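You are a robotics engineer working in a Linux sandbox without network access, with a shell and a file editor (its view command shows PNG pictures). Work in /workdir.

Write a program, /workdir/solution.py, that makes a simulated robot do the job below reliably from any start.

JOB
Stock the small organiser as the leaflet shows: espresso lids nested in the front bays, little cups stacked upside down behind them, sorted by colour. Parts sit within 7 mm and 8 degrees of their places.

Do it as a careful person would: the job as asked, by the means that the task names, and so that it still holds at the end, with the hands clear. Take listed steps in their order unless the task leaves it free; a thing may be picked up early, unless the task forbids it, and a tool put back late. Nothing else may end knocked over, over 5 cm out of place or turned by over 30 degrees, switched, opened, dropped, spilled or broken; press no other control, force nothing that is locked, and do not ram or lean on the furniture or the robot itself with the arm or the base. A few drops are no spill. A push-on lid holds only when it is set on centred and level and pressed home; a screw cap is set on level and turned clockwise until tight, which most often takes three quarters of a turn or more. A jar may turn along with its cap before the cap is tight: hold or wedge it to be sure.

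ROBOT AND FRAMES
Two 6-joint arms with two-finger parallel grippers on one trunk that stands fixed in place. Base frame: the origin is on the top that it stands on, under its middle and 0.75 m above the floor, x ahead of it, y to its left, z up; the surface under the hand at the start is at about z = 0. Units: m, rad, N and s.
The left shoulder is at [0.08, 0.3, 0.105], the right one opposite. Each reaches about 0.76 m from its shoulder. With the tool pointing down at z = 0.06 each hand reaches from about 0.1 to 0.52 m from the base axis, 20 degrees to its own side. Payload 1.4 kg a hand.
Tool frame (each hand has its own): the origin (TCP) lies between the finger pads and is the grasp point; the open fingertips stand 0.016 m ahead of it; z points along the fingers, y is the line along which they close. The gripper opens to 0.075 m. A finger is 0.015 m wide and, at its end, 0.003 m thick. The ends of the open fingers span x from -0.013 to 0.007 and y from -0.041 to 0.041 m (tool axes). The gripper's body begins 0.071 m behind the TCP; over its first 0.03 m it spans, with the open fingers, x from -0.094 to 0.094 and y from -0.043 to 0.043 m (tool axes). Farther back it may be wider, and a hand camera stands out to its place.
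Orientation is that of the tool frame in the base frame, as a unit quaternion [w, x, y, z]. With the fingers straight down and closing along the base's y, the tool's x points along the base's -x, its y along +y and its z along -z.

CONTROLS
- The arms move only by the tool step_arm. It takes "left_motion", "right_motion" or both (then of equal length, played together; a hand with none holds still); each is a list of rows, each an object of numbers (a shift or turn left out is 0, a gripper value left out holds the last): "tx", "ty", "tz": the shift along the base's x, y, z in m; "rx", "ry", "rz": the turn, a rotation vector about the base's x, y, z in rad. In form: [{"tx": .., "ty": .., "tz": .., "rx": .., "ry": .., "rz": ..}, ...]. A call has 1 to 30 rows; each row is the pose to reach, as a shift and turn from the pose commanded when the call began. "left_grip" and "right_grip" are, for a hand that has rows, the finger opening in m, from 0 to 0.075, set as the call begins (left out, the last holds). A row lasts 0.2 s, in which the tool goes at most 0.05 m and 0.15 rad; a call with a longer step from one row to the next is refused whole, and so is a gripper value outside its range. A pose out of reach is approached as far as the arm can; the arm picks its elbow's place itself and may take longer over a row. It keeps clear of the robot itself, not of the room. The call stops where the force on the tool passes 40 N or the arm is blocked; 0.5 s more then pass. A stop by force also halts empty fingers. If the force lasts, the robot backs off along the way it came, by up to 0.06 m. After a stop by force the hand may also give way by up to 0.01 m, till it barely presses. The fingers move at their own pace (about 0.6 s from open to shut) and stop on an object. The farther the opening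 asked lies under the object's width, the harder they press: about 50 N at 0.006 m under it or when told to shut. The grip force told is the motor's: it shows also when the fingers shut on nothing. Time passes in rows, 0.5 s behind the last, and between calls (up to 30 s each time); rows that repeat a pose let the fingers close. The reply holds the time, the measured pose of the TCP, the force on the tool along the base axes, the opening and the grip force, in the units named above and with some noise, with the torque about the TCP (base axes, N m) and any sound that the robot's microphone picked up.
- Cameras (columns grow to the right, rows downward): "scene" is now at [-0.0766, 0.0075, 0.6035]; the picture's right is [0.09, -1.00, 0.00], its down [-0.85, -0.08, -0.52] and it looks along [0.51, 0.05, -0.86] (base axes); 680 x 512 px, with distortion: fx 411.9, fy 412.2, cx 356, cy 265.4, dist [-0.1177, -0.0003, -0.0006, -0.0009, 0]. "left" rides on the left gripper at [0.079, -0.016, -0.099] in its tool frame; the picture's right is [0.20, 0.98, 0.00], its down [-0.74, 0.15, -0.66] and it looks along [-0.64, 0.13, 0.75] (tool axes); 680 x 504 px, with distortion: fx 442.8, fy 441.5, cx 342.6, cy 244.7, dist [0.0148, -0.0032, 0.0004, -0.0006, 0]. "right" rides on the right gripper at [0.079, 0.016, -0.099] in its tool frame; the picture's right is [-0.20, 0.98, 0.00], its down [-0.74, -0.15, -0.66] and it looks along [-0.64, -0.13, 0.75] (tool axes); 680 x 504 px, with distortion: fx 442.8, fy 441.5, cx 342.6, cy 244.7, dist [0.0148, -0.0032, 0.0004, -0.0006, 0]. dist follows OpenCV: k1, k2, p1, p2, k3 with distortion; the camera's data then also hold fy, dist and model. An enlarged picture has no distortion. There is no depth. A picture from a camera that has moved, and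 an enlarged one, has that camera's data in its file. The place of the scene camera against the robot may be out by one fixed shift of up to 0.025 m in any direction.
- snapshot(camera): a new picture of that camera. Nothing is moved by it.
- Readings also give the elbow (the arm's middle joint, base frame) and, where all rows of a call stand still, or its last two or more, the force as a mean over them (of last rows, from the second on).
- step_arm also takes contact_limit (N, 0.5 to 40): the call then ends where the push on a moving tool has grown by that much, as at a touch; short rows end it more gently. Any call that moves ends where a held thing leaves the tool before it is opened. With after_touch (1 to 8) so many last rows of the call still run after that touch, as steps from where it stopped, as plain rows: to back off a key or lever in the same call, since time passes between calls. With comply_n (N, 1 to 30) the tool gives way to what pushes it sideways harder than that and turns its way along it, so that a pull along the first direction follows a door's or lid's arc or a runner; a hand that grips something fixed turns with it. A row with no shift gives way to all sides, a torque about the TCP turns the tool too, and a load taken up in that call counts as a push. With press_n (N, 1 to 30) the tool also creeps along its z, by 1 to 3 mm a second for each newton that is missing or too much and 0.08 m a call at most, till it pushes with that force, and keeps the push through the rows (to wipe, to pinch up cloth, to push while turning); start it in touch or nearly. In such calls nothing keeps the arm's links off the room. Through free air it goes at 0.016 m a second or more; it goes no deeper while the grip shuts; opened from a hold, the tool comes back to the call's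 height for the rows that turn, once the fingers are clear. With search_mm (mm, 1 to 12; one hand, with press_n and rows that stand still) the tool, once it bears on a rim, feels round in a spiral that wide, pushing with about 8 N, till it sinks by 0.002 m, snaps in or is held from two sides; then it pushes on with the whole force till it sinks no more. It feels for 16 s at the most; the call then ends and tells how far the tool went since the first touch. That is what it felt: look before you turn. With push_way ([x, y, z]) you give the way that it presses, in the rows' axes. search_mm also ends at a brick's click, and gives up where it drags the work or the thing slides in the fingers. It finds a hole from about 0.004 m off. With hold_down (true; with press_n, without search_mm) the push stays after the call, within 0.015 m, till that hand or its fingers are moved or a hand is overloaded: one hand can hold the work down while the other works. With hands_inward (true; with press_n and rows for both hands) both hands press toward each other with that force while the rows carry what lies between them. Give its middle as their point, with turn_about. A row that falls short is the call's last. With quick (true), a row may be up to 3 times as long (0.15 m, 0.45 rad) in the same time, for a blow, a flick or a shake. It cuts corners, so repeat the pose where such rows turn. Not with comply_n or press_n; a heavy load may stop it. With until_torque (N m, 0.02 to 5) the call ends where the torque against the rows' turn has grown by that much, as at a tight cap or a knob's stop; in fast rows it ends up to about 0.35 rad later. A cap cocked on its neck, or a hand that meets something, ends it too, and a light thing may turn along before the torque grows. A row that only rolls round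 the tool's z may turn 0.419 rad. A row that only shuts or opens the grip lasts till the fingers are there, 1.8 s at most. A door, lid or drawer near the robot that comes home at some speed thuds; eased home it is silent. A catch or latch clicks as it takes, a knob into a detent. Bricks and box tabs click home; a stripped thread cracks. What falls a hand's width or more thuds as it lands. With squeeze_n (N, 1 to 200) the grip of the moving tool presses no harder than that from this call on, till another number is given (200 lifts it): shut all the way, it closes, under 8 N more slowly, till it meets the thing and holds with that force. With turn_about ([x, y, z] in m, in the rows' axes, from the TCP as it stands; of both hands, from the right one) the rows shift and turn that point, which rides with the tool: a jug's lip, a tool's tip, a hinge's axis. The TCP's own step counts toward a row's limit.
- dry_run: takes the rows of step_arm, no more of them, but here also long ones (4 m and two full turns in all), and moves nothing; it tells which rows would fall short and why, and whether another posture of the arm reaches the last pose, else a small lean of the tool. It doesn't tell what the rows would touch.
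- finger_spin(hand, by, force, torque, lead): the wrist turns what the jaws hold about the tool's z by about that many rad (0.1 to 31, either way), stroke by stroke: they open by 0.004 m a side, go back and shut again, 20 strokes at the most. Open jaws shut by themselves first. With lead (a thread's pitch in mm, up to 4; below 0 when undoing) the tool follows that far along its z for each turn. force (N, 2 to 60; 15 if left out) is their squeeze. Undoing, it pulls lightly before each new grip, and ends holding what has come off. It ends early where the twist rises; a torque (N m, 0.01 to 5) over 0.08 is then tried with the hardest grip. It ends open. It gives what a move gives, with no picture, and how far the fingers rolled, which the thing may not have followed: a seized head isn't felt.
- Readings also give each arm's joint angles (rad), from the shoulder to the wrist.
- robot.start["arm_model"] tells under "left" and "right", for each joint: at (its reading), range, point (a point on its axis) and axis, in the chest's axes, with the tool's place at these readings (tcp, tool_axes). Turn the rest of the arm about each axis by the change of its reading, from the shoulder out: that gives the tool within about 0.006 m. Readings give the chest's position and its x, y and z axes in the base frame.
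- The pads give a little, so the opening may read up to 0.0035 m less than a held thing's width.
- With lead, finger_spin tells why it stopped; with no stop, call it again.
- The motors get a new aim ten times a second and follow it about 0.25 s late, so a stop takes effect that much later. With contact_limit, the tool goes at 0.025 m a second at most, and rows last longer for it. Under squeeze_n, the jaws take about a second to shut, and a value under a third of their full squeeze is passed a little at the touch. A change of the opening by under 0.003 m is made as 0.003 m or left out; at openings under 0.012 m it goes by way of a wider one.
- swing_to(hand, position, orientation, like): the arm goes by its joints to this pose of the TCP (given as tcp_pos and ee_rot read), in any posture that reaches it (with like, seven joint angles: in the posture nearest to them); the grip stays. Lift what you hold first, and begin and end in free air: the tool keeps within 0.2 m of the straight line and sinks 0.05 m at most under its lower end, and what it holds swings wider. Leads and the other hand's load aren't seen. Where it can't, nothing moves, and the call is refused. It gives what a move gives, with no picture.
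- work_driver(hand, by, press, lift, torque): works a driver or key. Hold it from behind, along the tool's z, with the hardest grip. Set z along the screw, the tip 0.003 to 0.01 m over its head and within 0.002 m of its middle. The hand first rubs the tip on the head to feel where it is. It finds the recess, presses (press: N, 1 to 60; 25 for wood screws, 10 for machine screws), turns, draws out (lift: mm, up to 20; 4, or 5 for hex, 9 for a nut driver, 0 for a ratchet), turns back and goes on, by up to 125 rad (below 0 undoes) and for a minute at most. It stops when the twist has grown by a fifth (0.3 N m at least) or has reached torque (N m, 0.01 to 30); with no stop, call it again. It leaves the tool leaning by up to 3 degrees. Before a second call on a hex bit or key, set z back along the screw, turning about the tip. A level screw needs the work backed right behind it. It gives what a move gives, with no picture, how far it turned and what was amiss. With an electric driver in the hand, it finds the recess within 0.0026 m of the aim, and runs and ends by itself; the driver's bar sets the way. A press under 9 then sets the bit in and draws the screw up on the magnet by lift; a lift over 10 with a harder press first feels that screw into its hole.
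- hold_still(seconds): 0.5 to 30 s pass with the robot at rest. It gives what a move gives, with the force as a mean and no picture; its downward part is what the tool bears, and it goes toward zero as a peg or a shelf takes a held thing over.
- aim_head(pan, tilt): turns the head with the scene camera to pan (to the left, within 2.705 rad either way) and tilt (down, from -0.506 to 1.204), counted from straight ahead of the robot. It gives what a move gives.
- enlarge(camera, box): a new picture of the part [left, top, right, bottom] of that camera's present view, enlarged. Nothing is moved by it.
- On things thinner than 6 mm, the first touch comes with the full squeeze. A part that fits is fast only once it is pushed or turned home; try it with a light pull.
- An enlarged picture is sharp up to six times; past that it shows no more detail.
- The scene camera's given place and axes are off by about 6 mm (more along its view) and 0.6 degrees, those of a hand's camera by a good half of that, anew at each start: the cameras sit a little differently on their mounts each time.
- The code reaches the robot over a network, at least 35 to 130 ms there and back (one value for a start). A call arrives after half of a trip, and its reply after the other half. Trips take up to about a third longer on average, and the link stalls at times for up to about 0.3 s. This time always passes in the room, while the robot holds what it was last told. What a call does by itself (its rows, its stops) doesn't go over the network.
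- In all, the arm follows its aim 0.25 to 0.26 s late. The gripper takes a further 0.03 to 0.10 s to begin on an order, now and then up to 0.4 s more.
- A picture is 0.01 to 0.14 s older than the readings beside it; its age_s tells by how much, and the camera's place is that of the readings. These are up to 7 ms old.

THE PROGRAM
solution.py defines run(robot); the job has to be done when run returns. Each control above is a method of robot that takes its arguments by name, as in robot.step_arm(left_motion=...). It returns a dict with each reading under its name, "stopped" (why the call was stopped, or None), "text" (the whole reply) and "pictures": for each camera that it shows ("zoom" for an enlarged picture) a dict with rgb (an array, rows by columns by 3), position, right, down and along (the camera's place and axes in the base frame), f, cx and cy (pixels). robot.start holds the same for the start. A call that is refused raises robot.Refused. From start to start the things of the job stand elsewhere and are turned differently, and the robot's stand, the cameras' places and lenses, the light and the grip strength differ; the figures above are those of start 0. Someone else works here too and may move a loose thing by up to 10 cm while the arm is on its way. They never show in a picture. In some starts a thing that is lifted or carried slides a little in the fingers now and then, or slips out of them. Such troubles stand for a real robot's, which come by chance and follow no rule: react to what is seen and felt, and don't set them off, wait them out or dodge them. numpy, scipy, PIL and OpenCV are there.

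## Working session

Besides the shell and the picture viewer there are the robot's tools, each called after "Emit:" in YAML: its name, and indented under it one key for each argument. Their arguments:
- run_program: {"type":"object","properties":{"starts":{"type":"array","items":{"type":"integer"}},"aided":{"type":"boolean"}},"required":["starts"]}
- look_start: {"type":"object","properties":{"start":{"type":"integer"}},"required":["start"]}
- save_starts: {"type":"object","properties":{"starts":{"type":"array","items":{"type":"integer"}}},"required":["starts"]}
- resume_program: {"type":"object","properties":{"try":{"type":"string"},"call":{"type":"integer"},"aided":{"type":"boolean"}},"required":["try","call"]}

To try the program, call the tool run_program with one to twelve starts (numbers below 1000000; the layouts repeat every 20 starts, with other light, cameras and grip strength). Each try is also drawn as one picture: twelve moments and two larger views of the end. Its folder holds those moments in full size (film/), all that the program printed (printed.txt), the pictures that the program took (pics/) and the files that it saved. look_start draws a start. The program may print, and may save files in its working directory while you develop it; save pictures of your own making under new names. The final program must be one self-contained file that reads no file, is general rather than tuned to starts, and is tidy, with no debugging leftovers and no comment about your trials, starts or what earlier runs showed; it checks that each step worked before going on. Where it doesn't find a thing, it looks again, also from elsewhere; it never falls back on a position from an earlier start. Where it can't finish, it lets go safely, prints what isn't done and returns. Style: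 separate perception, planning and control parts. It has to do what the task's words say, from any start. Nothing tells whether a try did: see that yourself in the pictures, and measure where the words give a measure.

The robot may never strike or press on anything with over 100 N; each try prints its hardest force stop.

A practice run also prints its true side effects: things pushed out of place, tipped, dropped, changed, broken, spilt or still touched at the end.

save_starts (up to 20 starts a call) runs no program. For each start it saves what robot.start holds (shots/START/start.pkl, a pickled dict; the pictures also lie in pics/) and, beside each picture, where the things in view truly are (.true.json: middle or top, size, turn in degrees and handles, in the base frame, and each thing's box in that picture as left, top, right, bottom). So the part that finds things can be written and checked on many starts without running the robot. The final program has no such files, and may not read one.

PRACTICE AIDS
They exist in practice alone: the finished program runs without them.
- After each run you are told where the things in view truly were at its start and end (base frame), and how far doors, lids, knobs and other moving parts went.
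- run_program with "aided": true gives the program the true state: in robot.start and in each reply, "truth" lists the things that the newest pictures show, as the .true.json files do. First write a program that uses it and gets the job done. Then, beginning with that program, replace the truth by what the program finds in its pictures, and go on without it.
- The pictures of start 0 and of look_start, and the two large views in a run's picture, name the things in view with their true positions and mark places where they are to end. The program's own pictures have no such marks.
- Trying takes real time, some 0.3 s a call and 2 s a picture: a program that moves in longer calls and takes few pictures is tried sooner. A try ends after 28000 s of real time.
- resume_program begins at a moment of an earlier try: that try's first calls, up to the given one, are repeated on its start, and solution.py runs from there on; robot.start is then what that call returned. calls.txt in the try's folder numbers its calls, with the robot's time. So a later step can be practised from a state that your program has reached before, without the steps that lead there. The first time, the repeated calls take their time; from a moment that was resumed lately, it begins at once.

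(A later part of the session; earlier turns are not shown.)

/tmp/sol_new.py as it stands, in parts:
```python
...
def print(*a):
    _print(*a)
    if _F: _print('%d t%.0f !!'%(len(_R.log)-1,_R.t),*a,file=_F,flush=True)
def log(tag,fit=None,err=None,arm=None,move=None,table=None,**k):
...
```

View /workdir/runs/030_start110/film.png

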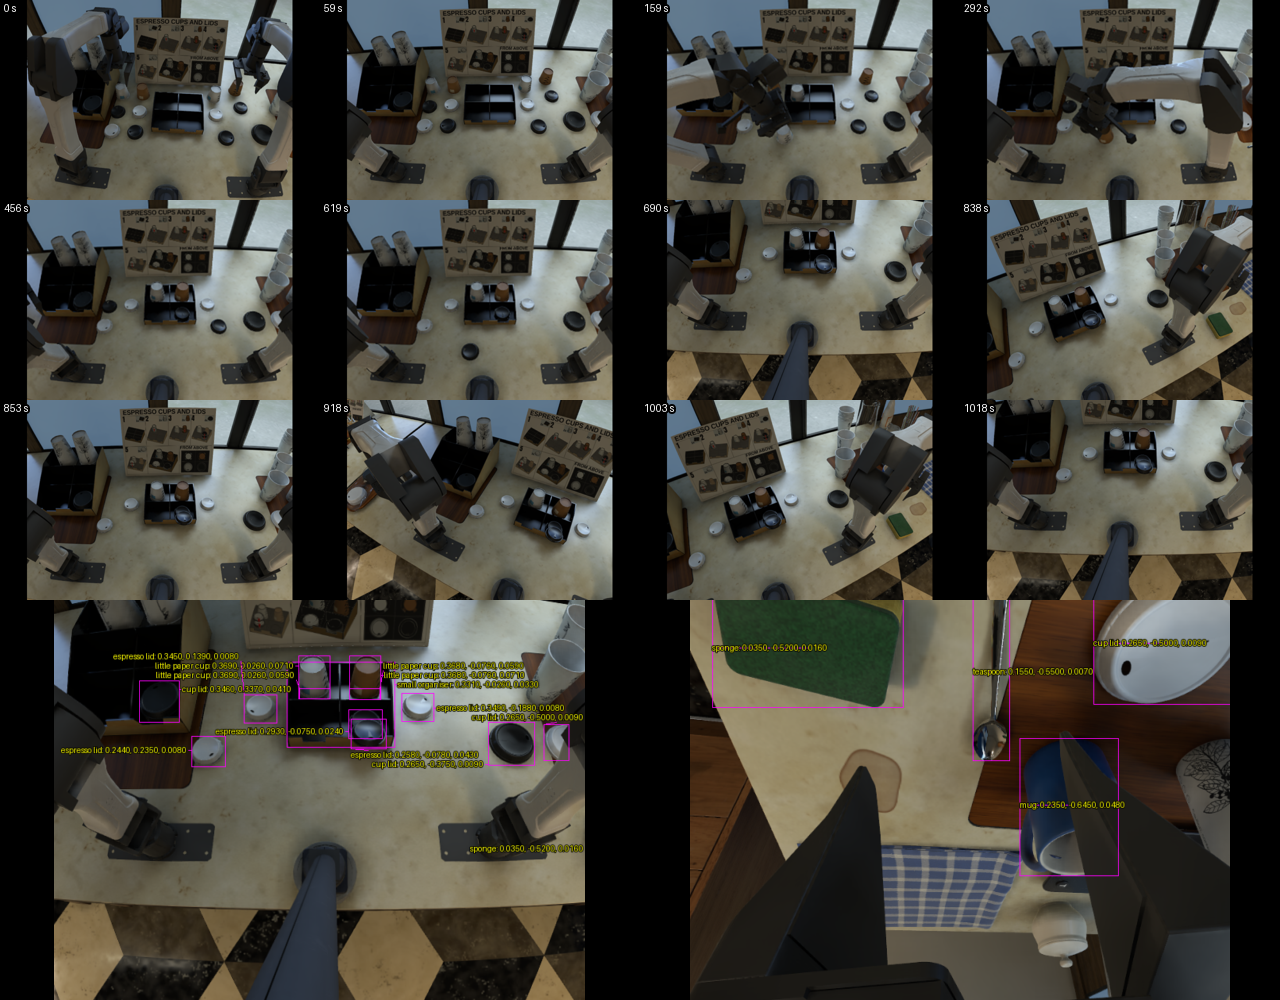

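View /workdir/runs/030_start114/film.png

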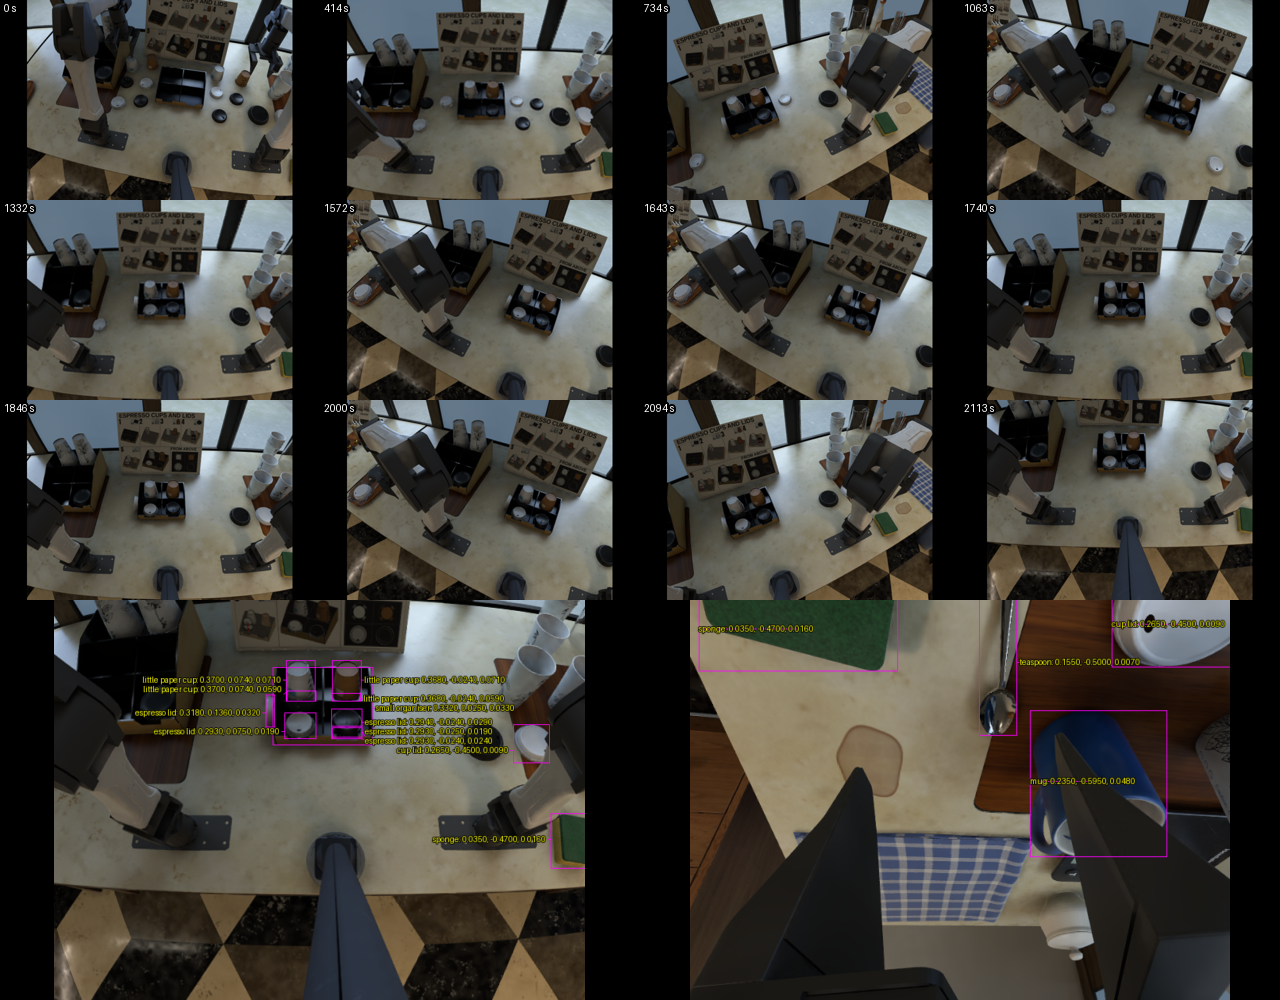

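```bash
cd /workdir && cat src/b_shapes.py | sed -n 1,270p
```

```text
# =============================================================================
# Shapes of the things (each has its origin in the middle of its foot)
# =============================================================================

def sample_lines(lines, pitch):
    """Evenly spaced points on straight lines, with the lines' directions."""
    points, tangents = [], []
    for a, b in lines:
        a, b = np.asarray(a, float), np.asarray(b, float)
        length = np.linalg.norm(b - a)
        count = max(int(length / pitch), 1)
        points.append(a + np.outer((np.arange(count) + 0.5) / count, b - a))
        tangents.append(np.tile((b - a) / length, (count, 1)))
    return np.vstack(points), np.vstack(tangents)


@dataclass(frozen=True)
class RoundShape:
    """A hollow thing like a cut cone that stands on the short, slightly wider rim of its mouth."""
    name: str
    radius: float        # of the rim
    rim_height: float
    cone_radius: float   # of the cone where it leaves the rim
    top_radius: float
    height: float
    face_radius: float   # of the crease that runs round the top face
    pitch: float         # from one to the next in a stack
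    play: float          # how far beside the one below it still drops into place
    period: float        # the turn after which it looks the same again

    def outline(self, eye):
        """The edges to be seen from eye: points and their directions."""
        facing, distance = np.arctan2(eye[1], eye[0]), np.hypot(eye[0], eye[1]) + 1e-9
        slope = (self.cone_radius - self.top_radius) / (self.height - self.rim_height)
        flank = np.arccos(np.clip((self.top_radius - slope * (eye[2] - self.height)) / distance, -1, 1))
        skirt = np.arccos(np.clip(self.radius / distance, -1, 1))
        angles = wrap(np.linspace(0, 2 * np.pi, 96, endpoint=False) + 0.01)
        side = np.abs(angles)
        if eye[2] > 0:
            arcs = [(self.radius, 0.0, angles[side < skirt]),
                    (self.radius, self.rim_height, angles[(side > skirt) & (side < flank)]),
                    (self.top_radius, self.height, angles[side > flank]),
                    (self.face_radius, self.height, angles[side < flank][::2])]
        else:
            floor = ring(self.face_radius, self.height, facing + angles)
            at_mouth = floor + (eye - floor) * self.height / (self.height - eye[2])
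            arcs = [(self.radius, 0.0, angles),
                    (self.radius, self.rim_height, angles[(side > flank) & (side < skirt)]),
                    (self.top_radius, self.height, angles[side < flank]),
                    (self.face_radius, self.height, angles[np.linalg.norm(at_mouth, axis=1) < self.cone_radius][::2])]
        points = [ring(r, z, facing + a) for r, z, a in arcs]
        tangents = [ring(1, 0, facing + a + np.pi / 2) for _, _, a in arcs]
        if 0.1 * np.pi < flank < 0.9 * np.pi:
            ends = np.array([facing - flank, facing + flank])
            lines = zip(ring(self.cone_radius, self.rim_height, ends), ring(self.top_radius, self.height, ends))
            flanks = sample_lines(lines, 2.5 * MM)
            points.append(flanks[0])
            tangents.append(flanks[1])
        return np.vstack(points), np.vstack(tangents)

    def hull(self):
        angles = np.linspace(0, 2 * np.pi, 24, endpoint=False)
        return np.vstack([ring(self.radius, 0, angles), ring(self.radius, self.rim_height, angles),
                          ring(self.top_radius, self.height, angles)])

    def distance(self, points):
        """About how far points lie outside it."""
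        x, y, z = np.moveaxis(points, -1, 0)
        radius = np.interp(z, (0, self.height), (self.radius, self.top_radius))
        return np.maximum.reduce([np.hypot(x, y) - radius, z - self.height, -z])


@dataclass(frozen=True)
class SqueezedShape:
    """A round shape that a grip has put out of shape by the matrix warp."""
    whole: RoundShape
    warp: np.ndarray

    def outline(self, eye):
        points, tangents = self.whole.outline(np.linalg.solve(self.warp, eye))
        return points @ self.warp.T, tangents @ self.warp.T


@dataclass(frozen=True)
class CrownShape:
    """What shows of a round shape that stands in a bay."""
    whole: RoundShape

    def outline(self, eye):
        points, tangents = self.whole.outline(eye)
        upper = points[:, 2] > 7.4 * MM
        return points[upper], tangents[upper]


@dataclass(frozen=True)
class OrganiserShape:
    """The organiser: x runs from its low front to its high back, y to the left."""
    half_depth: float = 78.3 * MM
    half_width: float = 100.5 * MM
    foot: float = 2.5 * MM
    front_height: float = 35.1 * MM
    height: float = 66.1 * MM
    knee: float = 19.7 * MM
    notch_height: float = 18.9 * MM
    notch_from: float = 28.1 * MM
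    notch_to: float = 71.8 * MM
    wall: float = 3.0 * MM
    cross_height: float = 48.0 * MM    # of the wall between the front and the back bays
    middle_drop: float = 3.0 * MM      # of the wall between the left and the right bays, below the sides

    def outline(self, eye):
        a, b, low, high = self.half_depth, self.half_width, self.front_height, self.height
        inner = b - self.wall
        lines = [((x, -inner, high), (x, inner, high)) for x in (a, a - self.wall)]
        front = [(0, low), (self.notch_from, low), (self.notch_from, self.notch_height),
                 (self.notch_to, self.notch_height), (self.notch_to, low), (inner, low)]
        for s in (-1, 1):
            edges = [[(-a, s * y, z) for y, z in front]]
            edges += [[(-a, s * y, low), (self.knee, s * y, high), (a, s * y, high)] for y in (b, inner)]
            half = s * self.wall / 2
            edges += [[(x, half, z - self.middle_drop) for x, z in ((-a, low), (self.knee, high), (a, high))],
                      [(half, y, self.cross_height) for y in (-inner, inner)]]
            for edge in edges:
                lines += zip(edge, edge[1:])
            if s * eye[1] > b + 0.02:
                lines.append(((-a, s * b, self.foot), (a, s * b, self.foot)))
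            if s * eye[1] > b or eye[0] > a:
                lines.append(((a, s * b, self.foot), (a, s * b, high)))
            if eye[0] < -a:
                lines += [((-a, s * y, self.foot), (-a, s * y, low)) for y in (b, inner)]
        if eye[0] < -a - 0.02:
            lines.append(((-a, -b, self.foot), (-a, b, self.foot)))
        return sample_lines(lines, 3 * MM)

    def hull(self):
        a, b = self.half_depth, self.half_width
        side = [(-a, 0), (a, 0), (a, self.height), (self.knee, self.height), (-a, self.front_height)]
        return np.array([(x, y, z) for x, z in side for y in (-b, b)])

    def distance(self, points):
        """About how far points lie outside it, if it were solid."""
        x, y, z = np.moveaxis(points, -1, 0)
        top = np.interp(x, (-self.half_depth, self.knee), (self.front_height, self.height))
        return np.maximum.reduce([np.abs(x) - self.half_depth, np.abs(y) - self.half_width, z - top])


@dataclass(frozen=True)
class BigOrganiserShape(OrganiserShape):
    """The big organiser, which is only in the way. Tall cups stand in its back bays."""
    half_depth: float = 145 * MM
    half_width: float = 127 * MM
    front_height: float = 54 * MM
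    height: float = 136 * MM
    knee: float = 36 * MM
    cups: tuple = ((91 * MM, -70 * MM), (91 * MM, 70 * MM))
    cup_radius: float = 45 * MM
    cup_top: float = 240 * MM

    def outline(self, eye):
        a, b, near = self.half_depth, self.half_width, np.copysign(self.half_width, eye[1])
        edges = [[(-a, y, self.front_height), (self.knee, y, self.height), (a, y, self.height)] for y in (-b, b)]
        edges += [[(-a, near, self.front_height), (-a, near, self.foot), (a, near, self.foot), (a, near, self.height)],
                  [(-a, -b, self.foot), (-a, b, self.foot)]]
        return sample_lines([line for edge in edges for line in zip(edge, edge[1:])], 5 * MM)

    def cup_hulls(self):
        angles = np.linspace(0, 2 * np.pi, 12, endpoint=False)
        return [np.vstack([ring(self.cup_radius, z, angles) for z in (self.height, self.cup_top)]) + (x, y, 0)
                for x, y in self.cups]

    def distance(self, points):
        to_axes = np.linalg.norm(points[..., None, :2] - self.cups, axis=-1).min(-1)
        to_cups = np.maximum(to_axes - self.cup_radius, points[..., 2] - self.cup_top)
        return np.minimum(super().distance(points), to_cups)


@dataclass(frozen=True)
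class BoardShape:
    """The board with the leaflet on it, which leans back along x."""
    half_width: float = 211 * MM
    length: float = 305 * MM
    lean: float = 30 * DEG
    plan_view: tuple = (-194 * MM, -53 * MM, 4 * MM, 119 * MM)    # the leaflet's dark square

    def _corners(self, right, left, low, high):
        return np.array([(up * np.sin(self.lean), y, up * np.cos(self.lean))
                         for y, up in ((right, low), (left, low), (left, high), (right, high))])

    def outline(self, eye):
        frames = self.hull(), self._corners(*self.plan_view)
        return sample_lines([line for frame in frames for line in zip(frame, np.roll(frame, 1, 0))], 7 * MM)

    def hull(self):
        return self._corners(-self.half_width, self.half_width, 0, self.length)

    def distance(self, points):
        x, y, z = np.moveaxis(points, -1, 0)
        return np.maximum(np.abs(y) - self.half_width, z * np.sin(self.lean) - x * np.cos(self.lean))


@dataclass(frozen=True)
class FingersShape:
    """The two fingers in the tool frame, at an opening of gap."""
    gap: float

    # One finger's outline as its hand camera sees it (mm; y counts outward from the pad).
    EDGES = (((6.2, 2.5, 13.5), (6.4, 7.0, -13.0)), ((6.4, 7.0, -13.0), (6.7, 12.3, -26.2)),
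             ((-6.0, 0, 15.1), (-23.0, 0, -5.0)), ((-23.0, 0, -5.0), (-34.7, 0, -30.0)),
             ((5.0, 0, 15.3), (-6.0, 0, 15.1)), ((5.0, 0, 15.3), (5.0, 1.2, 15.3)))
    # Two convex pieces that hold the finger.
    PIECES = (((7, 0, 16), (7, 2.6, 16), (-6, 0, 16), (-6, 2.6, 16), (7, 7, -13), (7, 0, -13), (-23, 0, -5),
               (-27, 0, -13), (-20, 7, -13)),
              ((7, 7, -13), (7, 0, -13), (-27, 0, -13), (-20, 7, -13), (8, 0, -60), (8, 25, -60),
               (-48, 0, -60), (-48, 25, -60), (-35, 0, -30)))

    def _both(self, points):
        points = np.array(points) * MM + (0, self.gap / 2, 0)
        return [points, points * (1, -1, 1)]

    def outline(self, eye):
        return sample_lines(np.vstack(self._both(self.EDGES)), 2 * MM)

    def hulls(self):
        rail = np.array(list(itertools.product((22, -50), (-75, 75), (-68, -90)))) * MM
        return [hull for piece in self.PIECES for hull in self._both(piece)] + [rail]


LID = RoundShape("lid", *np.array([32.5, 4.0, 31.3, 27.2, 14.8, 26.0, 5.5, 1.0]) * MM, period=2 * np.pi)
CUP = RoundShape("cup", *np.array([30.9, 2.2, 30.4, 22.5, 62.0, 22.1, 12.0, 3.0]) * MM, period=np.pi)
ORGANISER = OrganiserShape()
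BIG_ORGANISER = BigOrganiserShape()
BOARD = BoardShape()


# The marks by which a part's turn is told: the lid's sip hole, and the cup's print
# (degrees round the axis and mm above the rim; it repeats after half a turn).
SIP_HOLE_AT = 19.8 * MM
SIP_HOLE_HALF_SIZE = (4.8 * MM, 2.3 * MM)
CUP_PATCH = ((127, 8), (165, 8), (165, 24), (127, 24))
CUP_SPRIG = (((78, 49), (99, 42), (82, 44)), ((47, 36), (70, 43), (64, 37)), ((73, 36), (98, 28), (80, 29)),
             ((47, 22), (69, 29), (63, 23)), ((72, 22), (97, 14), (79, 15)), ((47, 8), (70, 16), (64, 9)),
             ((73, 55), (77, 45), (77, 39), (66, 10), (77, 39), (77, 45)))


@dataclass(frozen=True)
class Bay:
    """One step of the leaflet: so many parts of one shape and colour, stacked at a place in the organiser."""
    shape: RoundShape
    colour: str
    count: int
    floor: tuple    # its middle

    def seat(self, level):
        return make_pose(self.floor + level * self.shape.pitch * UP)

    def own(self, parts):
        return [part for part in parts if part.shape is self.shape and part.colour == self.colour]

    def __str__(self):
        return f"{self.colour} {self.shape.name}s"


ALLOWED_SHIFT, ALLOWED_TURN = 7 * MM, 8 * DEG
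BAY_HALF_SIZE = np.array([36.8, 48.0]) * MM
LEAFLET = (Bay(CUP, "white", 2, (38.3 * MM, 49.5 * MM, 28 * MM)),      # back left
           Bay(CUP, "brown", 2, (38.3 * MM, -49.5 * MM, 28 * MM)),     # back right
           Bay(LID, "black", 4, (-38.3 * MM, -49.5 * MM, 6 * MM)),     # front right
           Bay(LID, "white", 3, (-38.3 * MM, 49.5 * MM, 6 * MM)))      # front left
```

```bash
cd /workdir && cat src/c_edges.py src/d_parts.py; cat replay.py | head -80; ls runs/030_start110/pics | tail -40
```

```text
# =============================================================================
# Perception: pictures, and outlines fitted to their edges
# =============================================================================

class View:
    """A picture with its lens and the pose of its camera."""

    def __init__(self, picture, pose=None):
        self.rgb = np.asarray(picture["rgb"], np.float32)
        self.height, self.width = self.rgb.shape[:2]
        self.focal = np.array([picture["f"], picture.get("fy", picture["f"])])
        self.centre = np.array([picture["cx"], picture["cy"]])
        self.bend = picture["dist"][0] if "dist" in picture else 0.0
        if pose is None:
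            axes = np.c_[picture["right"], picture["down"], picture["along"]]
            pose = make_pose(picture["position"], Rotation.from_matrix(axes).as_matrix())
        self.pose = pose
        self.smooth = cv2.GaussianBlur(self.rgb, (0, 0), 1.0)
        self.open = np.zeros((self.height, self.width), np.uint8)
        self.open[3:-3, 3:-3] = 1
        self._edge_maps = {}

    @property
    def eye(self):
        return self.pose[:3, 3]

    def project(self, points):
        local = (np.asarray(points) - self.eye) @ self.pose[:3, :3]
        flat = local[..., :2] / np.maximum(local[..., 2:], 0.005)
        square = np.minimum((flat ** 2).sum(-1, keepdims=True), 2.0)
        return flat * (1 + self.bend * square) * self.focal + self.centre

    def pixel_size(self, point):
        """Metres to a pixel at this point."""
        return max((point - self.eye) @ self.pose[:3, 2], 0.03) / self.focal[0]

    def silhouette(self, points, margin):
        """A mask of the pixels behind the convex hull of these points."""
        depth, mask = (points - self.eye) @ self.pose[:3, 2] - 0.02, np.zeros_like(self.open)
        front, behind = depth > 0, depth <= 0
        if not front.any():
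            return mask > 0
        shares = depth[front, None] / (depth[front, None] - depth[behind])
        cut = points[front, None] + shares[..., None] * (points[behind] - points[front, None])
        pixels = self.project(np.vstack([points[front], cut.reshape(-1, 3)]))
        hull = cv2.convexHull(np.clip(pixels, -20000, 20000).astype(np.int32))
        cv2.fillConvexPoly(mask, hull, 1)
        return cv2.polylines(mask, [hull], True, 1, 2 * margin) > 0

    def cover(self, points, margin=4):
        self.open[self.silhouette(points, margin)] = 0

    def shows(self, pixels):
        u = np.clip(np.rint(pixels[..., 0]), 0, self.width - 1).astype(int)
        v = np.clip(np.rint(pixels[..., 1]), 0, self.height - 1).astype(int)
        return self.open[v, u] > 0

    def read(self, pixels, image=None):
        """Interpolates the image at a grid (rows x columns x 2) of pixels."""
        image = self.smooth if image is None else image
        return cv2.remap(image, pixels.astype(np.float32), None, cv2.INTER_LINEAR,
                         borderMode=cv2.BORDER_REPLICATE)

    def edge_map(self, blur):
        """Edge strength and doubled edge angle as a vector in each pixel, widened by blur."""
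        if blur not in self._edge_maps:
            gx = cv2.Sobel(self.smooth, cv2.CV_32F, 1, 0, scale=1 / 8)
            gy = cv2.Sobel(self.smooth, cv2.CV_32F, 0, 1, scale=1 / 8)
            xx, yy, xy = (gx * gx).mean(2), (gy * gy).mean(2), (gx * gy).mean(2)
            field = np.dstack([xx - yy, 2 * xy]) / (xx + yy + 3.0 ** 2)[..., None]
            self._edge_maps[blur] = cv2.GaussianBlur(field * self.open[..., None], (0, 0), blur)
        return self._edge_maps[blur]


def outline_in(view, shape, pose):
    """The shape's outline as this view would show it: points, their pixels and pixel normals."""
    points, tangents = shape.outline(apply(inverse(pose), view.eye))
    points, tangents = apply(pose, points), tangents @ pose[:3, :3].T
    pixels = view.project(points)
    along = view.project(points + 1e-4 * tangents) - pixels
    along /= np.linalg.norm(along, axis=1, keepdims=True) + 1e-12
    return points, pixels, np.c_[along[:, 1], -along[:, 0]]


def edges_across(view, pixels, normals, reach):
    """The edges met along each normal within reach pixels: their offsets and strengths (0 to 1)."""
    steps = np.arange(-reach - 2, reach + 3)
    tangents = np.c_[-normals[:, 1], normals[:, 0]]
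    line = pixels[:, None] + steps[None, :, None] * normals[:, None]
    sides = [view.read(line + s * tangents[:, None]) for s in (-3, -1, 1, 3)]
    profile = sum(sides) / 4
    slope = np.sqrt(((profile[:, 2:] - profile[:, :-2]) ** 2).mean(2)) / 2
    lengthwise = np.sqrt(((sides[3] - sides[0]) ** 2).mean(2))[:, 2:-2] / 6
    before, middle, after = slope[:, :-2], slope[:, 1:-1], slope[:, 2:]
    peak = (middle > before) & (middle >= after) & view.shows(line[:, 2:-2])
    offsets = steps[2:-2] + np.where(peak, 0.5 * (before - after) / np.minimum(
        before - 2 * middle + after, -1e-6), 0)
    strength = middle ** 2 / (middle ** 2 + 2.0 ** 2 + 4 * lengthwise ** 2)
    return offsets, strength * peak


@dataclass
class Fit:
    pose: np.ndarray
    support: float      # how well edges back the part of the outline that is in view, 0 to 1
    seen: float         # the share of the outline that is in view
    spread: np.ndarray  # covariance of the pose

    @property
    def merit(self):
        return self.support * self.seen ** 0.5


def belief(shift, tilt, yaw=None, height=None):
    """The covariance of a pose, from its standard deviations."""
    yaw = tilt if yaw is None else yaw
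    height = shift if height is None else height
    return np.diag(np.array([shift, shift, height, tilt, tilt, yaw]) ** 2)


def fit_outline(view, shape, pose, spread, start=None, widths=(5, 3, 2, 1.3, 1.0, 0.8)):
    """Draws the outline onto the nearest edges, from a prior pose with the given covariance."""
    prior, pose = pose, pose if start is None else start
    stiffness = np.linalg.inv(spread)
    for width in widths:
        points, pixels, normals = outline_in(view, shape, pose)
        shown = view.shows(pixels)
        if shown.sum() < 12:
            return Fit(prior, 0.0, 0.0, spread)
        points, pixels, normals = points[shown], pixels[shown], normals[shown]
        offsets, strength = edges_across(view, pixels, normals, int(3 * width) + 1)
        push = np.stack([((view.project(points + 1e-4 * axis) - pixels) * normals).sum(1) / 1e-4
                         for axis in np.eye(3)], 1)
        jacobian = np.c_[push, np.cross(points - pose[:3, 3], push)]
        step, to_prior = np.zeros(6), difference(prior, pose)
        for _ in range(5):
            nearness = strength * np.exp(-0.5 * ((offsets - (jacobian @ step)[:, None]) / width) ** 2)
            total = nearness.sum(1) + 1e-9
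            weight = total / (total + 0.2) / (2 * width) ** 2
            aim = (nearness * offsets).sum(1) / total
            information = jacobian.T @ (jacobian * weight[:, None]) + stiffness
            step = np.linalg.solve(information, jacobian.T @ (weight * aim) + stiffness @ to_prior)
        pose = moved(pose, step)
    nearness = strength * np.exp(-0.5 * ((offsets - (jacobian @ step)[:, None]) / 1.2) ** 2)
    return Fit(pose, float(nearness.max(1).mean()), float(shown.mean()), np.linalg.inv(information))


def score_shifts(view, shape, pose, shifts, blur, count=90):
    """How well the picture's edges follow the outline at each of many shifts of the pose."""
    points, _, normals = outline_in(view, shape, pose)
    chosen = np.linspace(0, len(points) - 1, min(count, len(points))).astype(int)
    points, normals = points[chosen], normals[chosen]
    doubled = np.c_[normals[:, 0] ** 2 - normals[:, 1] ** 2, 2 * normals[:, 0] * normals[:, 1]]
    pixels = view.project(points[None] + shifts[:, None])
    agreement = (view.read(pixels, view.edge_map(blur)) * doubled).sum(2)
    shown = view.shows(pixels)
    return (agreement * shown).sum(1) / np.sqrt(len(points) * np.maximum(shown.sum(1), 1))


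def likely_fits(view, shape, pose, spread, reach, depth=0.0, turns=((0, 0, 0),), tries=4):
    """Fits within reach across the line of sight and within depth along it, starting from these turns."""
    sight = pose[:3, 3] - view.eye
    sight /= np.linalg.norm(sight)
    across = np.cross(sight, view.pose[:3, 0])
    across /= np.linalg.norm(across)
    pitch = max(4 * view.pixel_size(pose[:3, 3]), reach / 20)
    flat = pitch * np.arange(-int(reach / pitch), int(reach / pitch) + 1)
    deep = np.linspace(-depth, depth, 2 * int(np.ceil(depth / 0.008)) + 1)
    grid = np.stack(np.meshgrid(flat, flat, deep, indexing="ij"), -1)
    shifts = grid @ np.array([across, np.cross(sight, across), sight])
    starts = []
    for vector in turns:
        turned = pose @ make_pose(rotation=turn(vector))
        scores = score_shifts(view, shape, turned, shifts.reshape(-1, 3), 3).reshape(grid.shape[:3])
        peaks = scores >= ndimage.maximum_filter(scores, (3, 3, 1))
        starts += [(s, turned, shift) for s, shift in zip(scores[peaks], shifts[peaks])]
    starts.sort(key=lambda start: -start[0])
    return [fit_outline(view, shape, pose, spread, shifted(turned, shift)) for _, turned, shift in starts[:tries]]


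def fits_near(view, shape, pose, spread, reach):
    """The likely fits within reach of pose, and that from pose itself."""
    return [*likely_fits(view, shape, pose, spread, reach, 8 * MM, tries=6), fit_outline(view, shape, pose, spread)]


def search_outline(*arguments, **options):
    """The best of the likely fits."""
    return max(likely_fits(*arguments, **options), key=lambda fit: fit.merit)


# =============================================================================
# Perception: colours and marks of the parts
# =============================================================================

def colours_at(view, pose, points, normals=None):
    """The colours at a grid of points of a thing, and where the view really shows them."""
    points = apply(pose, points)
    pixels = view.project(points)
    shown = view.shows(pixels)
    if normals is not None:
        sight = view.eye - points
        facing = (sight * (normals @ pose[:3, :3].T)).sum(-1) / np.linalg.norm(sight, axis=-1)
        shown &= facing > 0.25
    return view.read(pixels, view.rgb), shown


def cone_grid(shape, angles, heights):
    """Points and normals on the slanted wall, a row for each height."""
    radii = np.interp(heights, (shape.rim_height, shape.height), (shape.cone_radius, shape.top_radius))
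    slope = (shape.cone_radius - shape.top_radius) / (shape.height - shape.rim_height)
    points = np.array([ring(r, z, angles) for r, z in zip(radii, heights)])
    return points, np.broadcast_to(ring(1, slope, angles) / np.hypot(1, slope), points.shape)


def colour_of(view, shape, pose):
    """'white', 'black' or 'brown', judged against the table round the part."""
    angles = np.linspace(0, 2 * np.pi, 48, endpoint=False)
    own, own_shown = colours_at(view, pose, *cone_grid(shape, angles, shape.height * np.linspace(0.45, 0.85, 5)))
    around, around_shown = colours_at(view, pose, np.array([ring(r, 0, angles) for r in (0.042, 0.048, 0.054)]))
    if own_shown.sum() < 10 or around_shown.sum() < 10:
        return None
    own, around = np.median(own[own_shown], 0) + 3, around[around_shown] + 3
    table = np.median(around[around.sum(1) >= np.percentile(around.sum(1), 60)], 0)
    relative = own / table
    if shape is CUP:
        return "brown" if relative[0] > 1.6 * relative[2] else "white" if relative.mean() > 0.28 else None
    return "white" if relative.mean() > 0.36 else "black"


def peak_of(scores, period):
    """The angle of the best of evenly spaced scores, its score, and the best score well away from it."""
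    best, count = int(np.argmax(scores)), len(scores)
    apart = np.abs(wrap((np.arange(count) - best) * period / count, period)) > 25 * DEG
    return best * period / count, scores[best], scores[apart].max()


def sip_hole_turn(view, pose):
    """The turn about a lid's axis that brings its sip hole onto its -x axis, or None.

    The hole shows whatever is behind it, so it is told by its oval edge. Edges are complex numbers of doubled angle.
    """
    angles, radii = np.arange(360) * DEG, np.arange(15.0, 24.1, 0.5) * MM
    colours, shown = colours_at(view, pose, np.array([ring(r, LID.height, angles + np.pi) for r in radii]))
    level = ndimage.gaussian_filter(np.log(colours + 12), (0.7, 1.0, 0), mode=("nearest", "wrap", "nearest"))
    slope = (np.roll(level, -1, 1) - np.roll(level, 1, 1)) / (2 * DEG * SIP_HOLE_AT)
    slope = MM * (slope + 1j * np.gradient(level, radii, axis=0))
    edges = shown * (slope ** 2).mean(2) / ((np.abs(slope) ** 2).mean(2) + 0.08 ** 2)
    half_length, half_width = SIP_HOLE_HALF_SIZE
    along, scores = wrap(angles)[None] * SIP_HOLE_AT / half_length, []
    for centre in SIP_HOLE_AT + np.linspace(-0.8, 0.8, 5) * MM:
        outward = (radii[:, None] - centre) / half_width
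        size, normal = np.hypot(along, outward), along / half_length + 1j * outward / half_width + 1e-6
        weight = (size > 0.5) * np.exp(-0.5 * ((size - 1) * size / np.abs(normal) / (0.35 * MM)) ** 2)
        oval = weight * (normal / np.abs(normal)) ** 2 / weight.sum()
        scores.append(slide(edges.real, oval.real) + slide(edges.imag, oval.imag))
    angle, best, rival = peak_of(np.max(scores, 0), 2 * np.pi)
    return angle if best > 0.45 and best > 1.4 * rival else None


def slide(values, pattern):
    """The sum of values under a pattern, for each circular shift of the pattern along the rows."""
    spectrum = np.fft.rfft(values.astype(float), axis=1) * np.fft.rfft(pattern.astype(float), axis=1).conj()
    return np.fft.irfft(spectrum.sum(0), values.shape[1])


def fine_detail(image, shown):
    """What is left of an unrolled wall where it is shown, without its shading and its grain."""
    near, far = (ndimage.gaussian_filter(image * shown, s, mode=("nearest", "wrap")) / np.maximum(
        ndimage.gaussian_filter(1.0 * shown, s, mode=("nearest", "wrap")), 1e-3) for s in ((0.7, 1.2), (5, 8)))
    return (near - far) * shown


def print_turn(view, pose, colour):
    """The turn about a cup's axis that brings its print where the leaflet has it, or None.

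    The print is also looked for a little higher and lower, as its slanted leaves would make a turn of that.
    """
    lowest, rises = 4, range(-2, 5)
    colours, shown = colours_at(view, pose, *cone_grid(CUP, np.arange(360) * DEG, np.arange(lowest, 58) * MM))
    level = np.log(colours + 8)
    patch, sprig = np.zeros((2, *shown.shape), np.uint8)
    for half in (0, 180):
        for image, outlines in ((patch, [CUP_PATCH]), (sprig, CUP_SPRIG)):
            for outline in outlines:
                cv2.fillPoly(image, [np.array(outline) + (half, -lowest)], 1)
    scores, power, energy = 0, 0, 0
    for image, pattern in ((level[..., 2] - level[..., 0], patch * (0.8 if colour == "white" else 0.6)),
                           (-level.mean(2), sprig * (1.0 if colour == "white" else 0.6))):
        seen, wanted = fine_detail(image, shown), fine_detail(pattern, np.ones_like(shown))
        scores += np.array([slide(seen, np.roll(wanted, rise, 0)) for rise in rises])
        power += np.array([slide(shown, np.roll(wanted, rise, 0) ** 2) for rise in rises])
        energy += (seen ** 2).sum()
    scores = (scores / np.sqrt((power + 5) * (energy + 1e-6)))[:, :180]
    angle, best, rival = peak_of(scores[scores.max(1).argmax()], np.pi)
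    return angle if best > 0.2 and best > 2 * rival else None


def mark_turn(view, shape, pose, colour):
    """The turn about the part's axis that makes yaw 0 the leaflet's; None if its mark can't be seen."""
    angle = sip_hole_turn(view, pose) if shape is LID else print_turn(view, pose, colour)
    return None if angle is None else wrap(angle, shape.period)


# replay.py solution run lastcall : replays a run's replies to a program; dev.txt in /tmp/rp_<run>
import sys,pickle,os
src=open(sys.argv[1]).read(); d=sys.argv[2]; last=int(sys.argv[3]); os.makedirs('/tmp/rp_'+d,exist_ok=True)
G={'__name__':'__main__'}; exec(src,G)
class Replay:
    class Refused(Exception): pass
    def __init__(s,d):
        s.rec=pickle.load(open(f'/workdir/runs/{d}/log.pkl','rb')); s.start=s.rec[0][2]; s.k=0
    def __getattr__(s,n):
        def g(**a):
            s.k+=1
            if s.k>last or s.k>=len(s.rec) or s.rec[s.k][0]!=n: raise SystemExit('end of log %d'%s.k)
            return s.rec[s.k][2]
        return g
G['Rec'].save=lambda s:0; os.chdir('/tmp/rp_'+d)
try: G['run'](Replay(d))
except SystemExit as e: print(d,e)
549_zoom.json
549_zoom.png
550_zoom.json
550_zoom.png
551_zoom.json
551_zoom.png
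552_zoom.json
552_zoom.png
553_zoom.json
553_zoom.png
555_zoom.json
555_zoom.png
556_zoom.json
556_zoom.png
557_zoom.json
557_zoom.png
559_scene.json
559_scene.png
560_zoom.json
560_zoom.png
561_zoom.json
561_zoom.png
562_zoom.json
562_zoom.png
564_scene.json
564_scene.png
565_zoom.json
565_zoom.png
566_zoom.json
566_zoom.png
567_zoom.json
567_zoom.png
569_scene.json
569_scene.png
570_zoom.json
570_zoom.png
571_zoom.json
571_zoom.png
572_zoom.json
572_zoom.png
```

```bash
cd /workdir && export OMP_NUM_THREADS=1 && python - <<'E'
import pickle,numpy as np,cv2
ims=[]
for d,rng in (('030_start110',range(503,511)),('030_start114',range(990,998))):
    rec=pickle.load(open(f'runs/{d}/log.pkl','rb'))
    for k in rng:
        n,a,r=rec[k][:3]
        print(d,k,n,a)
        if n=='enlarge' and len([1 for i in ims if i[0]==d])<4: ims.append((d,np.asarray(r['pictures']['zoom']['rgb'])))
t=[cv2.resize(i[1],(480,360)) for i in ims]
t=[np.uint8(255*(x/255.)**0.6) for x in t]
while len(t)<8: t.append(t[0]*0)
cv2.imwrite('v/a.png',np.vstack([np.hstack(t[:4]),np.hstack(t[4:8])])[...,::-1])
E
```

```text
030_start110 503 snapshot {'camera': 'scene'}
030_start110 504 enlarge {'camera': 'scene', 'box': [276, 194, 456, 330]}
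030_start110 505 enlarge {'camera': 'scene', 'box': [318, 281, 473, 398]}
030_start110 506 enlarge {'camera': 'scene', 'box': [228, 326, 400, 455]}
030_start110 507 enlarge {'camera': 'scene', 'box': [297, 194, 433, 296]}
030_start110 508 enlarge {'camera': 'scene', 'box': [379, 145, 515, 247]}
030_start110 509 enlarge {'camera': 'scene', 'box': [72, 226, 208, 329]}
030_start110 510 enlarge {'camera': 'scene', 'box': [248, 245, 390, 352]}
030_start114 990 snapshot {'camera': 'scene'}
030_start114 991 enlarge {'camera': 'scene', 'box': [260, 192, 428, 318]}
030_start114 992 enlarge {'camera': 'scene', 'box': [248, 230, 384, 332]}
030_start114 993 enlarge {'camera': 'scene', 'box': [191, 210, 327, 312]}
030_start114 994 enlarge {'camera': 'scene', 'box': [117, 268, 257, 373]}
030_start114 995 enlarge {'camera': 'scene', 'box': [366, 219, 502, 321]}
030_start114 996 enlarge {'camera': 'scene', 'box': [325, 144, 461, 246]}
030_start114 997 enlarge {'camera': 'scene', 'box': [361, 145, 497, 248]}
```

View /workdir/v/a.png

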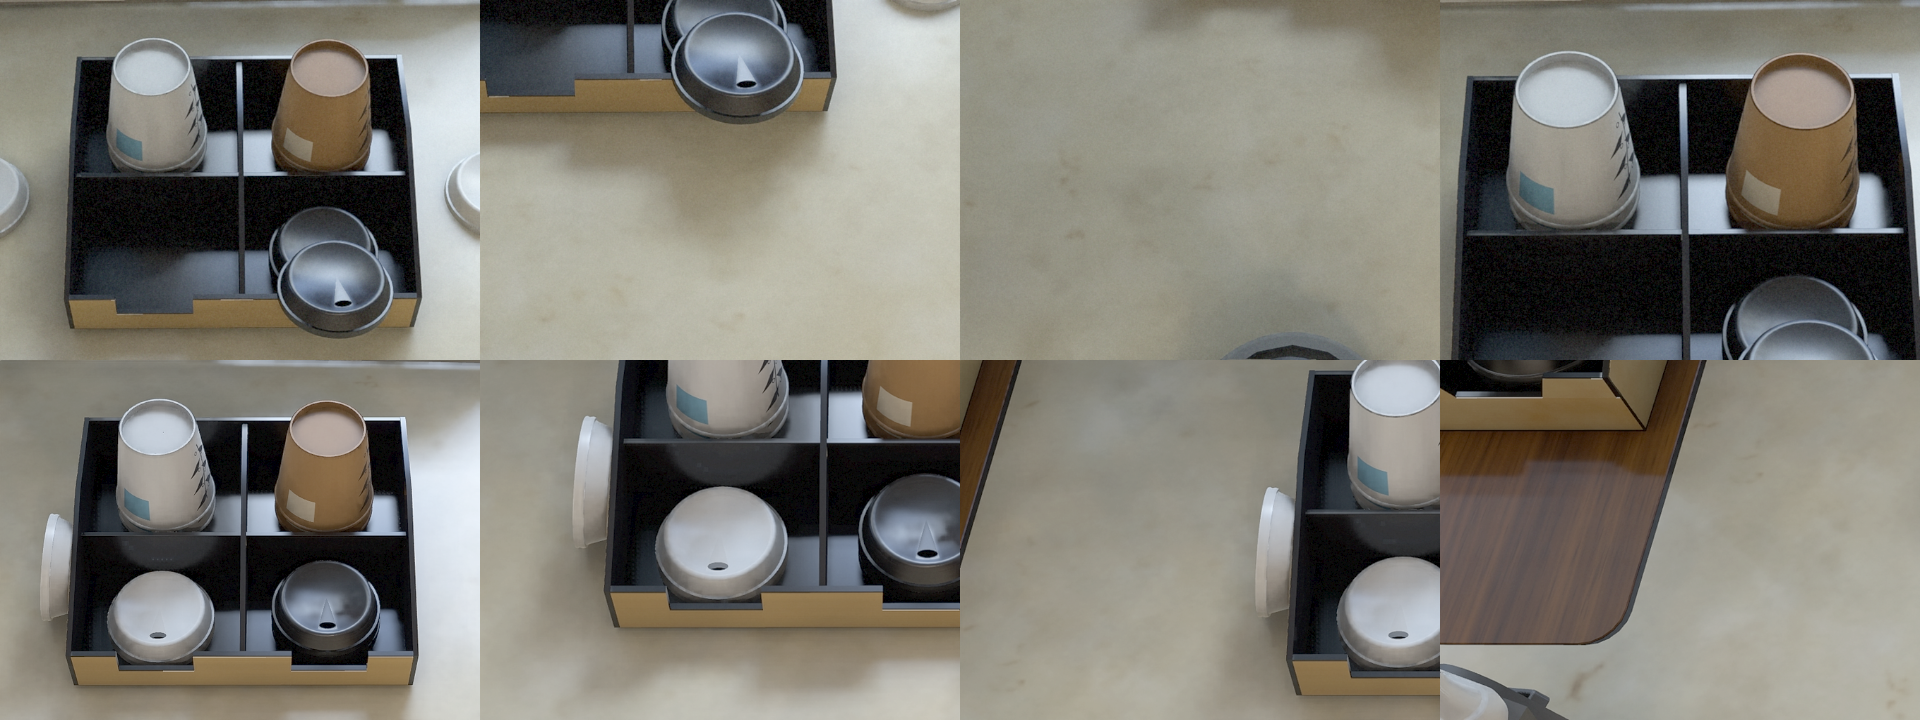

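```bash
cd /workdir && ls -t *.py | head -30; ls -t /tmp/*.py | head -20; cat rec.py | head -70
```

```text
solution.py
t68.py
t67.py
picsheet.py
t66.py
replay.py
t65.py
ends.py
t64.py
t63.py
t62.py
dumpprint.py
t61.py
t60.py
t59.py
t58.py
t56.py
t57.py
dumpfallen.py
t55.py
t54.py
t53.py
mkexp.py
t52.py
t51.py
mkresume.py
t50.py
rec.py
e1.py
t49.py
/tmp/sol_new.py
/tmp/sol_027.py
/tmp/sol_026.py
/tmp/sol_025.py
/tmp/x_drop.py
/tmp/sol_024.py
/tmp/x.py
/tmp/x_e2.py
/tmp/x_flip.py
/tmp/x_resume.py
/tmp/x_e1.py
/tmp/sol_022.py
/tmp/x_dry.py
/tmp/sol_019.py
/tmp/e2.py
/tmp/e1.py
/tmp/e3.py
/tmp/sol_018.py
/tmp/x_fault.py


# ---- dev recording
import pickle as _pk, time as _tm
class Rec:
    def __init__(s,robot):
        s._r=robot; s.start=robot.start; s.Refused=robot.Refused; s.log=[('start',{},robot.start)]; s.truth=robot.start.get('truth'); s.t=0
    def __getattr__(s,n):
        f=getattr(s._r,n)
        def g(**a):
            r=f(**a); s.log.append((n,a,r)); s.t=r.get('time_s',s.t)
            if r.get('truth'): s.truth=r['truth']
            return r
        return g
    def save(s): _pk.dump(s.log,open('log.pkl','wb'))
np.set_printoptions(precision=1,suppress=True,linewidth=200)
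def md(d): return np.r_[d[:3]/MM,d[3:]/DEG]
_R=None; _F=None; _print=print
def print(*a):
    _print(*a)
    if _F: _print('%d t%.0f !!'%(len(_R.log)-1,_R.t),*a,file=_F,flush=True)
def log(tag,fit=None,err=None,arm=None,move=None,table=None,**k):
    o=['%d t%.0f'%(len(_R.log)-1,_R.t) if _R else '',tag]
    if fit is not None: o.append('s%.2f v%.2f'%(fit.support,fit.seen))
    if err is not None: o.append(str(md(err)))
    if arm is not None: o.append('gap %.1f/%.1f Fz %.1f'%(arm.gap/MM,arm.state[arm.name+'_grip_force'],arm.state[arm.name+'_force'][2]))
    if 'mark' in k: m=k.pop('mark'); o.append('mark '+('None' if m is None else '%.0f'%(m/DEG)))
    if move is not None:
        G=move.part.pose@move.grasp; Q=(move.target or move.part).pose@move.grasp; yaw=lambda G: np.arctan2(-G[0,1],G[1,1])/DEG
        o.append('%s %s lean %.0f yaw %.0f -> %.0f %s cost %.1f'%(move.part,move.hand,np.arctan2(-move.grasp[2,0],-move.grasp[2,2])/DEG,yaw(G),yaw(Q),'UP world lean %.0f side %.0f'%(np.arctan2(-G[2,0],-G[2,2])/DEG,np.arcsin(G[2,1])/DEG) if move.target is None else 'BAY' if move.target.bay else move.target.pose[:2,3]/MM,move.cost))
    if table is not None:
        o.append('org %s %.1f loose %d all %s'%(table.organiser[:2,3]/MM,yaw_of(table.organiser)/DEG,len(table.loose),not table.lost()))
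    if k: o.append(str(k))
    if tag in('SEAT','survey') and _R and _R.truth:
        T=_R.truth if isinstance(_R.truth,list) else _R.truth['things']
        org=[t for t in T if t['name']=='small organiser']
        if org and tag=='survey':
            O=upright((*org[0]['centre'][:2],0),(org[0]['yaw']+90)*DEG)
            for t in T:
                if t['name'] in('espresso lid','little paper cup'):
                    p=apply(inverse(O),t['centre'])/MM
                    if abs(p[0])<80 and abs(p[1])<101: o.append('\n      TRUE %s %s z %.0f yaw %.0f tilt %s'%(t['name'][-3:],np.array([p[0]-np.sign(p[0])*38.3,p[1]-np.sign(p[1])*49.5]),t['foot_top_z'][0]*1000,t['yaw']-org[0]['yaw'],t['tilt']))
                    elif t['tilt']>3: o.append('\n      TRUE TIPPED %s'%t)
    _print(*o,file=_F,flush=True)
_run=run
def run(robot):
    global _R,_F
    _R=Rec(robot); _F=open('dev.txt','w')
    try: _run(_R)
    finally: _R.save()
```

```bash
cd /workdir && cat dumpfallen.py; for f in t68.py t67.py t66.py t65.py; do echo "--- $f"; cat $f | cut -c1-200; done; ls /tmp/*.pkl | head -30; nproc
```

```text
# dumpfallen.py sol run -> cases of _look_for_fallen
import sys,pickle,os,numpy as np,copy
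src=open(sys.argv[1]).read(); os.makedirs('/tmp/rp'+sys.argv[2],exist_ok=True)
G={'__name__':'__main__'}; exec(src,G); OUT=[]
e0=G['Surveyor']._look_for_fallen
def look(s,wide,spot):
    k=R.k; t=s.table; things=[(sh.name,p) for sh,p in t.things() if hasattr(sh,'name')]; org=t.organiser
    e0(s,wide,spot)
    if R.k>k:
        pic=R.rec[R.k][2]['pictures']['zoom']
        OUT.append(dict(run=sys.argv[2],k=R.k,pic=pic,pose=s._view(pic).pose,spot=spot,things=things,org=org,truth=R.rec[R.k][2]['truth']))
        pickle.dump(OUT,open('/workdir/fallen_%s.pkl'%sys.argv[2],'wb'))
G['Surveyor']._look_for_fallen=look
class Replay:
    class Refused(Exception): pass
    def __init__(s,d):
        s.rec=pickle.load(open(f'/workdir/runs/{d}/log.pkl','rb')); s.start=s.rec[0][2]; s.k=0
    def __getattr__(s,n):
        def g(**a):
            s.k+=1
            if s.k>=min(len(s.rec),272) or s.rec[s.k][0]!=n: raise SystemExit('end of log %d'%s.k)
            return s.rec[s.k][2]
        return g
G['Rec'].save=lambda s:0; os.chdir('/tmp/rp'+sys.argv[2]); R=Replay(sys.argv[2])
try: G['run'](R)
except SystemExit as e: print(e)
print(len(OUT))
--- t68.py
from dev import *
ims=[]
for f in sys.argv[1:]:
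  for o in pickle.load(open(f,'rb')):
    v=View(o['pic'],o['p0']); v.open=o['open']; sh={'cup':CUP,'lid':LID}.get(o['shape'])
    if sh is None: continue
    it=[(sh,o['pose'] if o['lately'] is None else o['lately'],(0,255,0))]
    if o['found'] is not None: it.append((sh,o['p0']@inverse(o['p1'])@o['found'],(255,0,0)))
    ims.append(label(draw(v,it),o['d']+' %d'%o['k']))
sheet(ims,cols=3,scale=0.8)
--- t67.py
# replay with pictures of the locate calls in a range
import sys,pickle,os,numpy as np
out=[]
for spec in sys.argv[2:]:
    d,a,b=spec.split(':'); a,b=int(a),int(b)
    G={'__name__':'__main__'}; exec(open(sys.argv[1]).read(),G)
    class Replay:
        class Refused(Exception): pass
        def __init__(s,d):
            s.rec=pickle.load(open(f'/workdir/runs/{d}/log.pkl','rb')); s.start=s.rec[0][2]; s.k=0
        def __getattr__(s,n):
            def g(**kw):
                s.k+=1
                if s.k>b or s.rec[s.k][0]!=n: raise SystemExit('end of log %d'%s.k)
                return s.rec[s.k][2]
            return g
    R=Replay(d); _l=G['Arm'].locate
    def loc(self,view,shape,pose,lately=None):
        p0=view.pose.copy(); tool=self.pose; doubt=self.model.doubt(self.joints); r=_l(self,view,shape,pose,lately)
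        if R.k>=a: out.append(dict(d=d,k=R.k,pic=R.rec[R.k][2]['pictures'][self.name],open=view.open.copy(),p0=p0,p1=view.pose.copy(),pose=pose,lately=lately,found=r,tool=tool,doubt=doubt,shape=getatt
        return r
    G['Arm'].locate=loc; G['Rec'].save=lambda s:0; os.chdir('/tmp/rp')
    try: G['run'](R)
    except SystemExit as e: print(d,e)
pickle.dump(out,open('/workdir/loc_%s.pkl'%sys.argv[2].split(':')[0],'wb'))
--- t66.py
from dev import *
ims=[]
for k in range(20):
    S=pickle.load(open(f'shots/{k}/start.pkl','rb')); v=View(S['pictures']['scene'])
    p=find_fixture(v,BOARD,None)
    if p is None: ims.append(np.zeros((200,320,3),np.uint8)); continue
    ys,us=np.meshgrid(np.linspace(0.211,-0.211,320),np.linspace(0.25,0,200))
    pts=np.dstack([us*np.sin(BOARD.lean),ys,us*np.cos(BOARD.lean)])
    im=v.read(v.project(apply(p,pts)),v.rgb); im=np.clip(im/np.percentile(im,90)*220,0,255).astype(np.uint8)
    ims.append(label(np.ascontiguousarray(im),str(k)))
sheet(ims,cols=5)
--- t65.py
from dev import *
d=sys.argv[1]; k=int(sys.argv[2])
rec=pickle.load(open(f'runs/{d}/log.pkl','rb'))
w=[(i,r['pictures']['scene']) for i,(n,a,r) in enumerate(rec[:k+1]) if n=='snapshot' and a['camera']=='scene']
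print([i for i,_ in w])
a,b=View(w[-2][1]),View(w[-1][1])
c=Change(a,b); print(c.spots()[:8])
diff=np.clip(128+(np.log(b.smooth+20)-np.log(a.smooth+20))*600,0,255).astype(np.uint8)
z=[r['pictures']['zoom']['rgb'] for n,_,r in rec[w[-1][0]:k+1] if n=='enlarge']
sheet([np.array(w[-2][1]['rgb']),np.array(w[-1][1]['rgb']),diff]+[np.array(x) for x in z[1:4]],cols=3,scale=0.8)
/tmp/c66.pkl
/tmp/print_019_start49.pkl
/tmp/print_019_start53.pkl
/tmp/print_019_start54.pkl
/tmp/print_019_start55.pkl
/tmp/print_019_start57.pkl
/tmp/print_019_start58.pkl
/tmp/print_019_start59.pkl
/tmp/print_019_start60.pkl
/tmp/print_025_start66.pkl
/tmp/st.pkl
2
```

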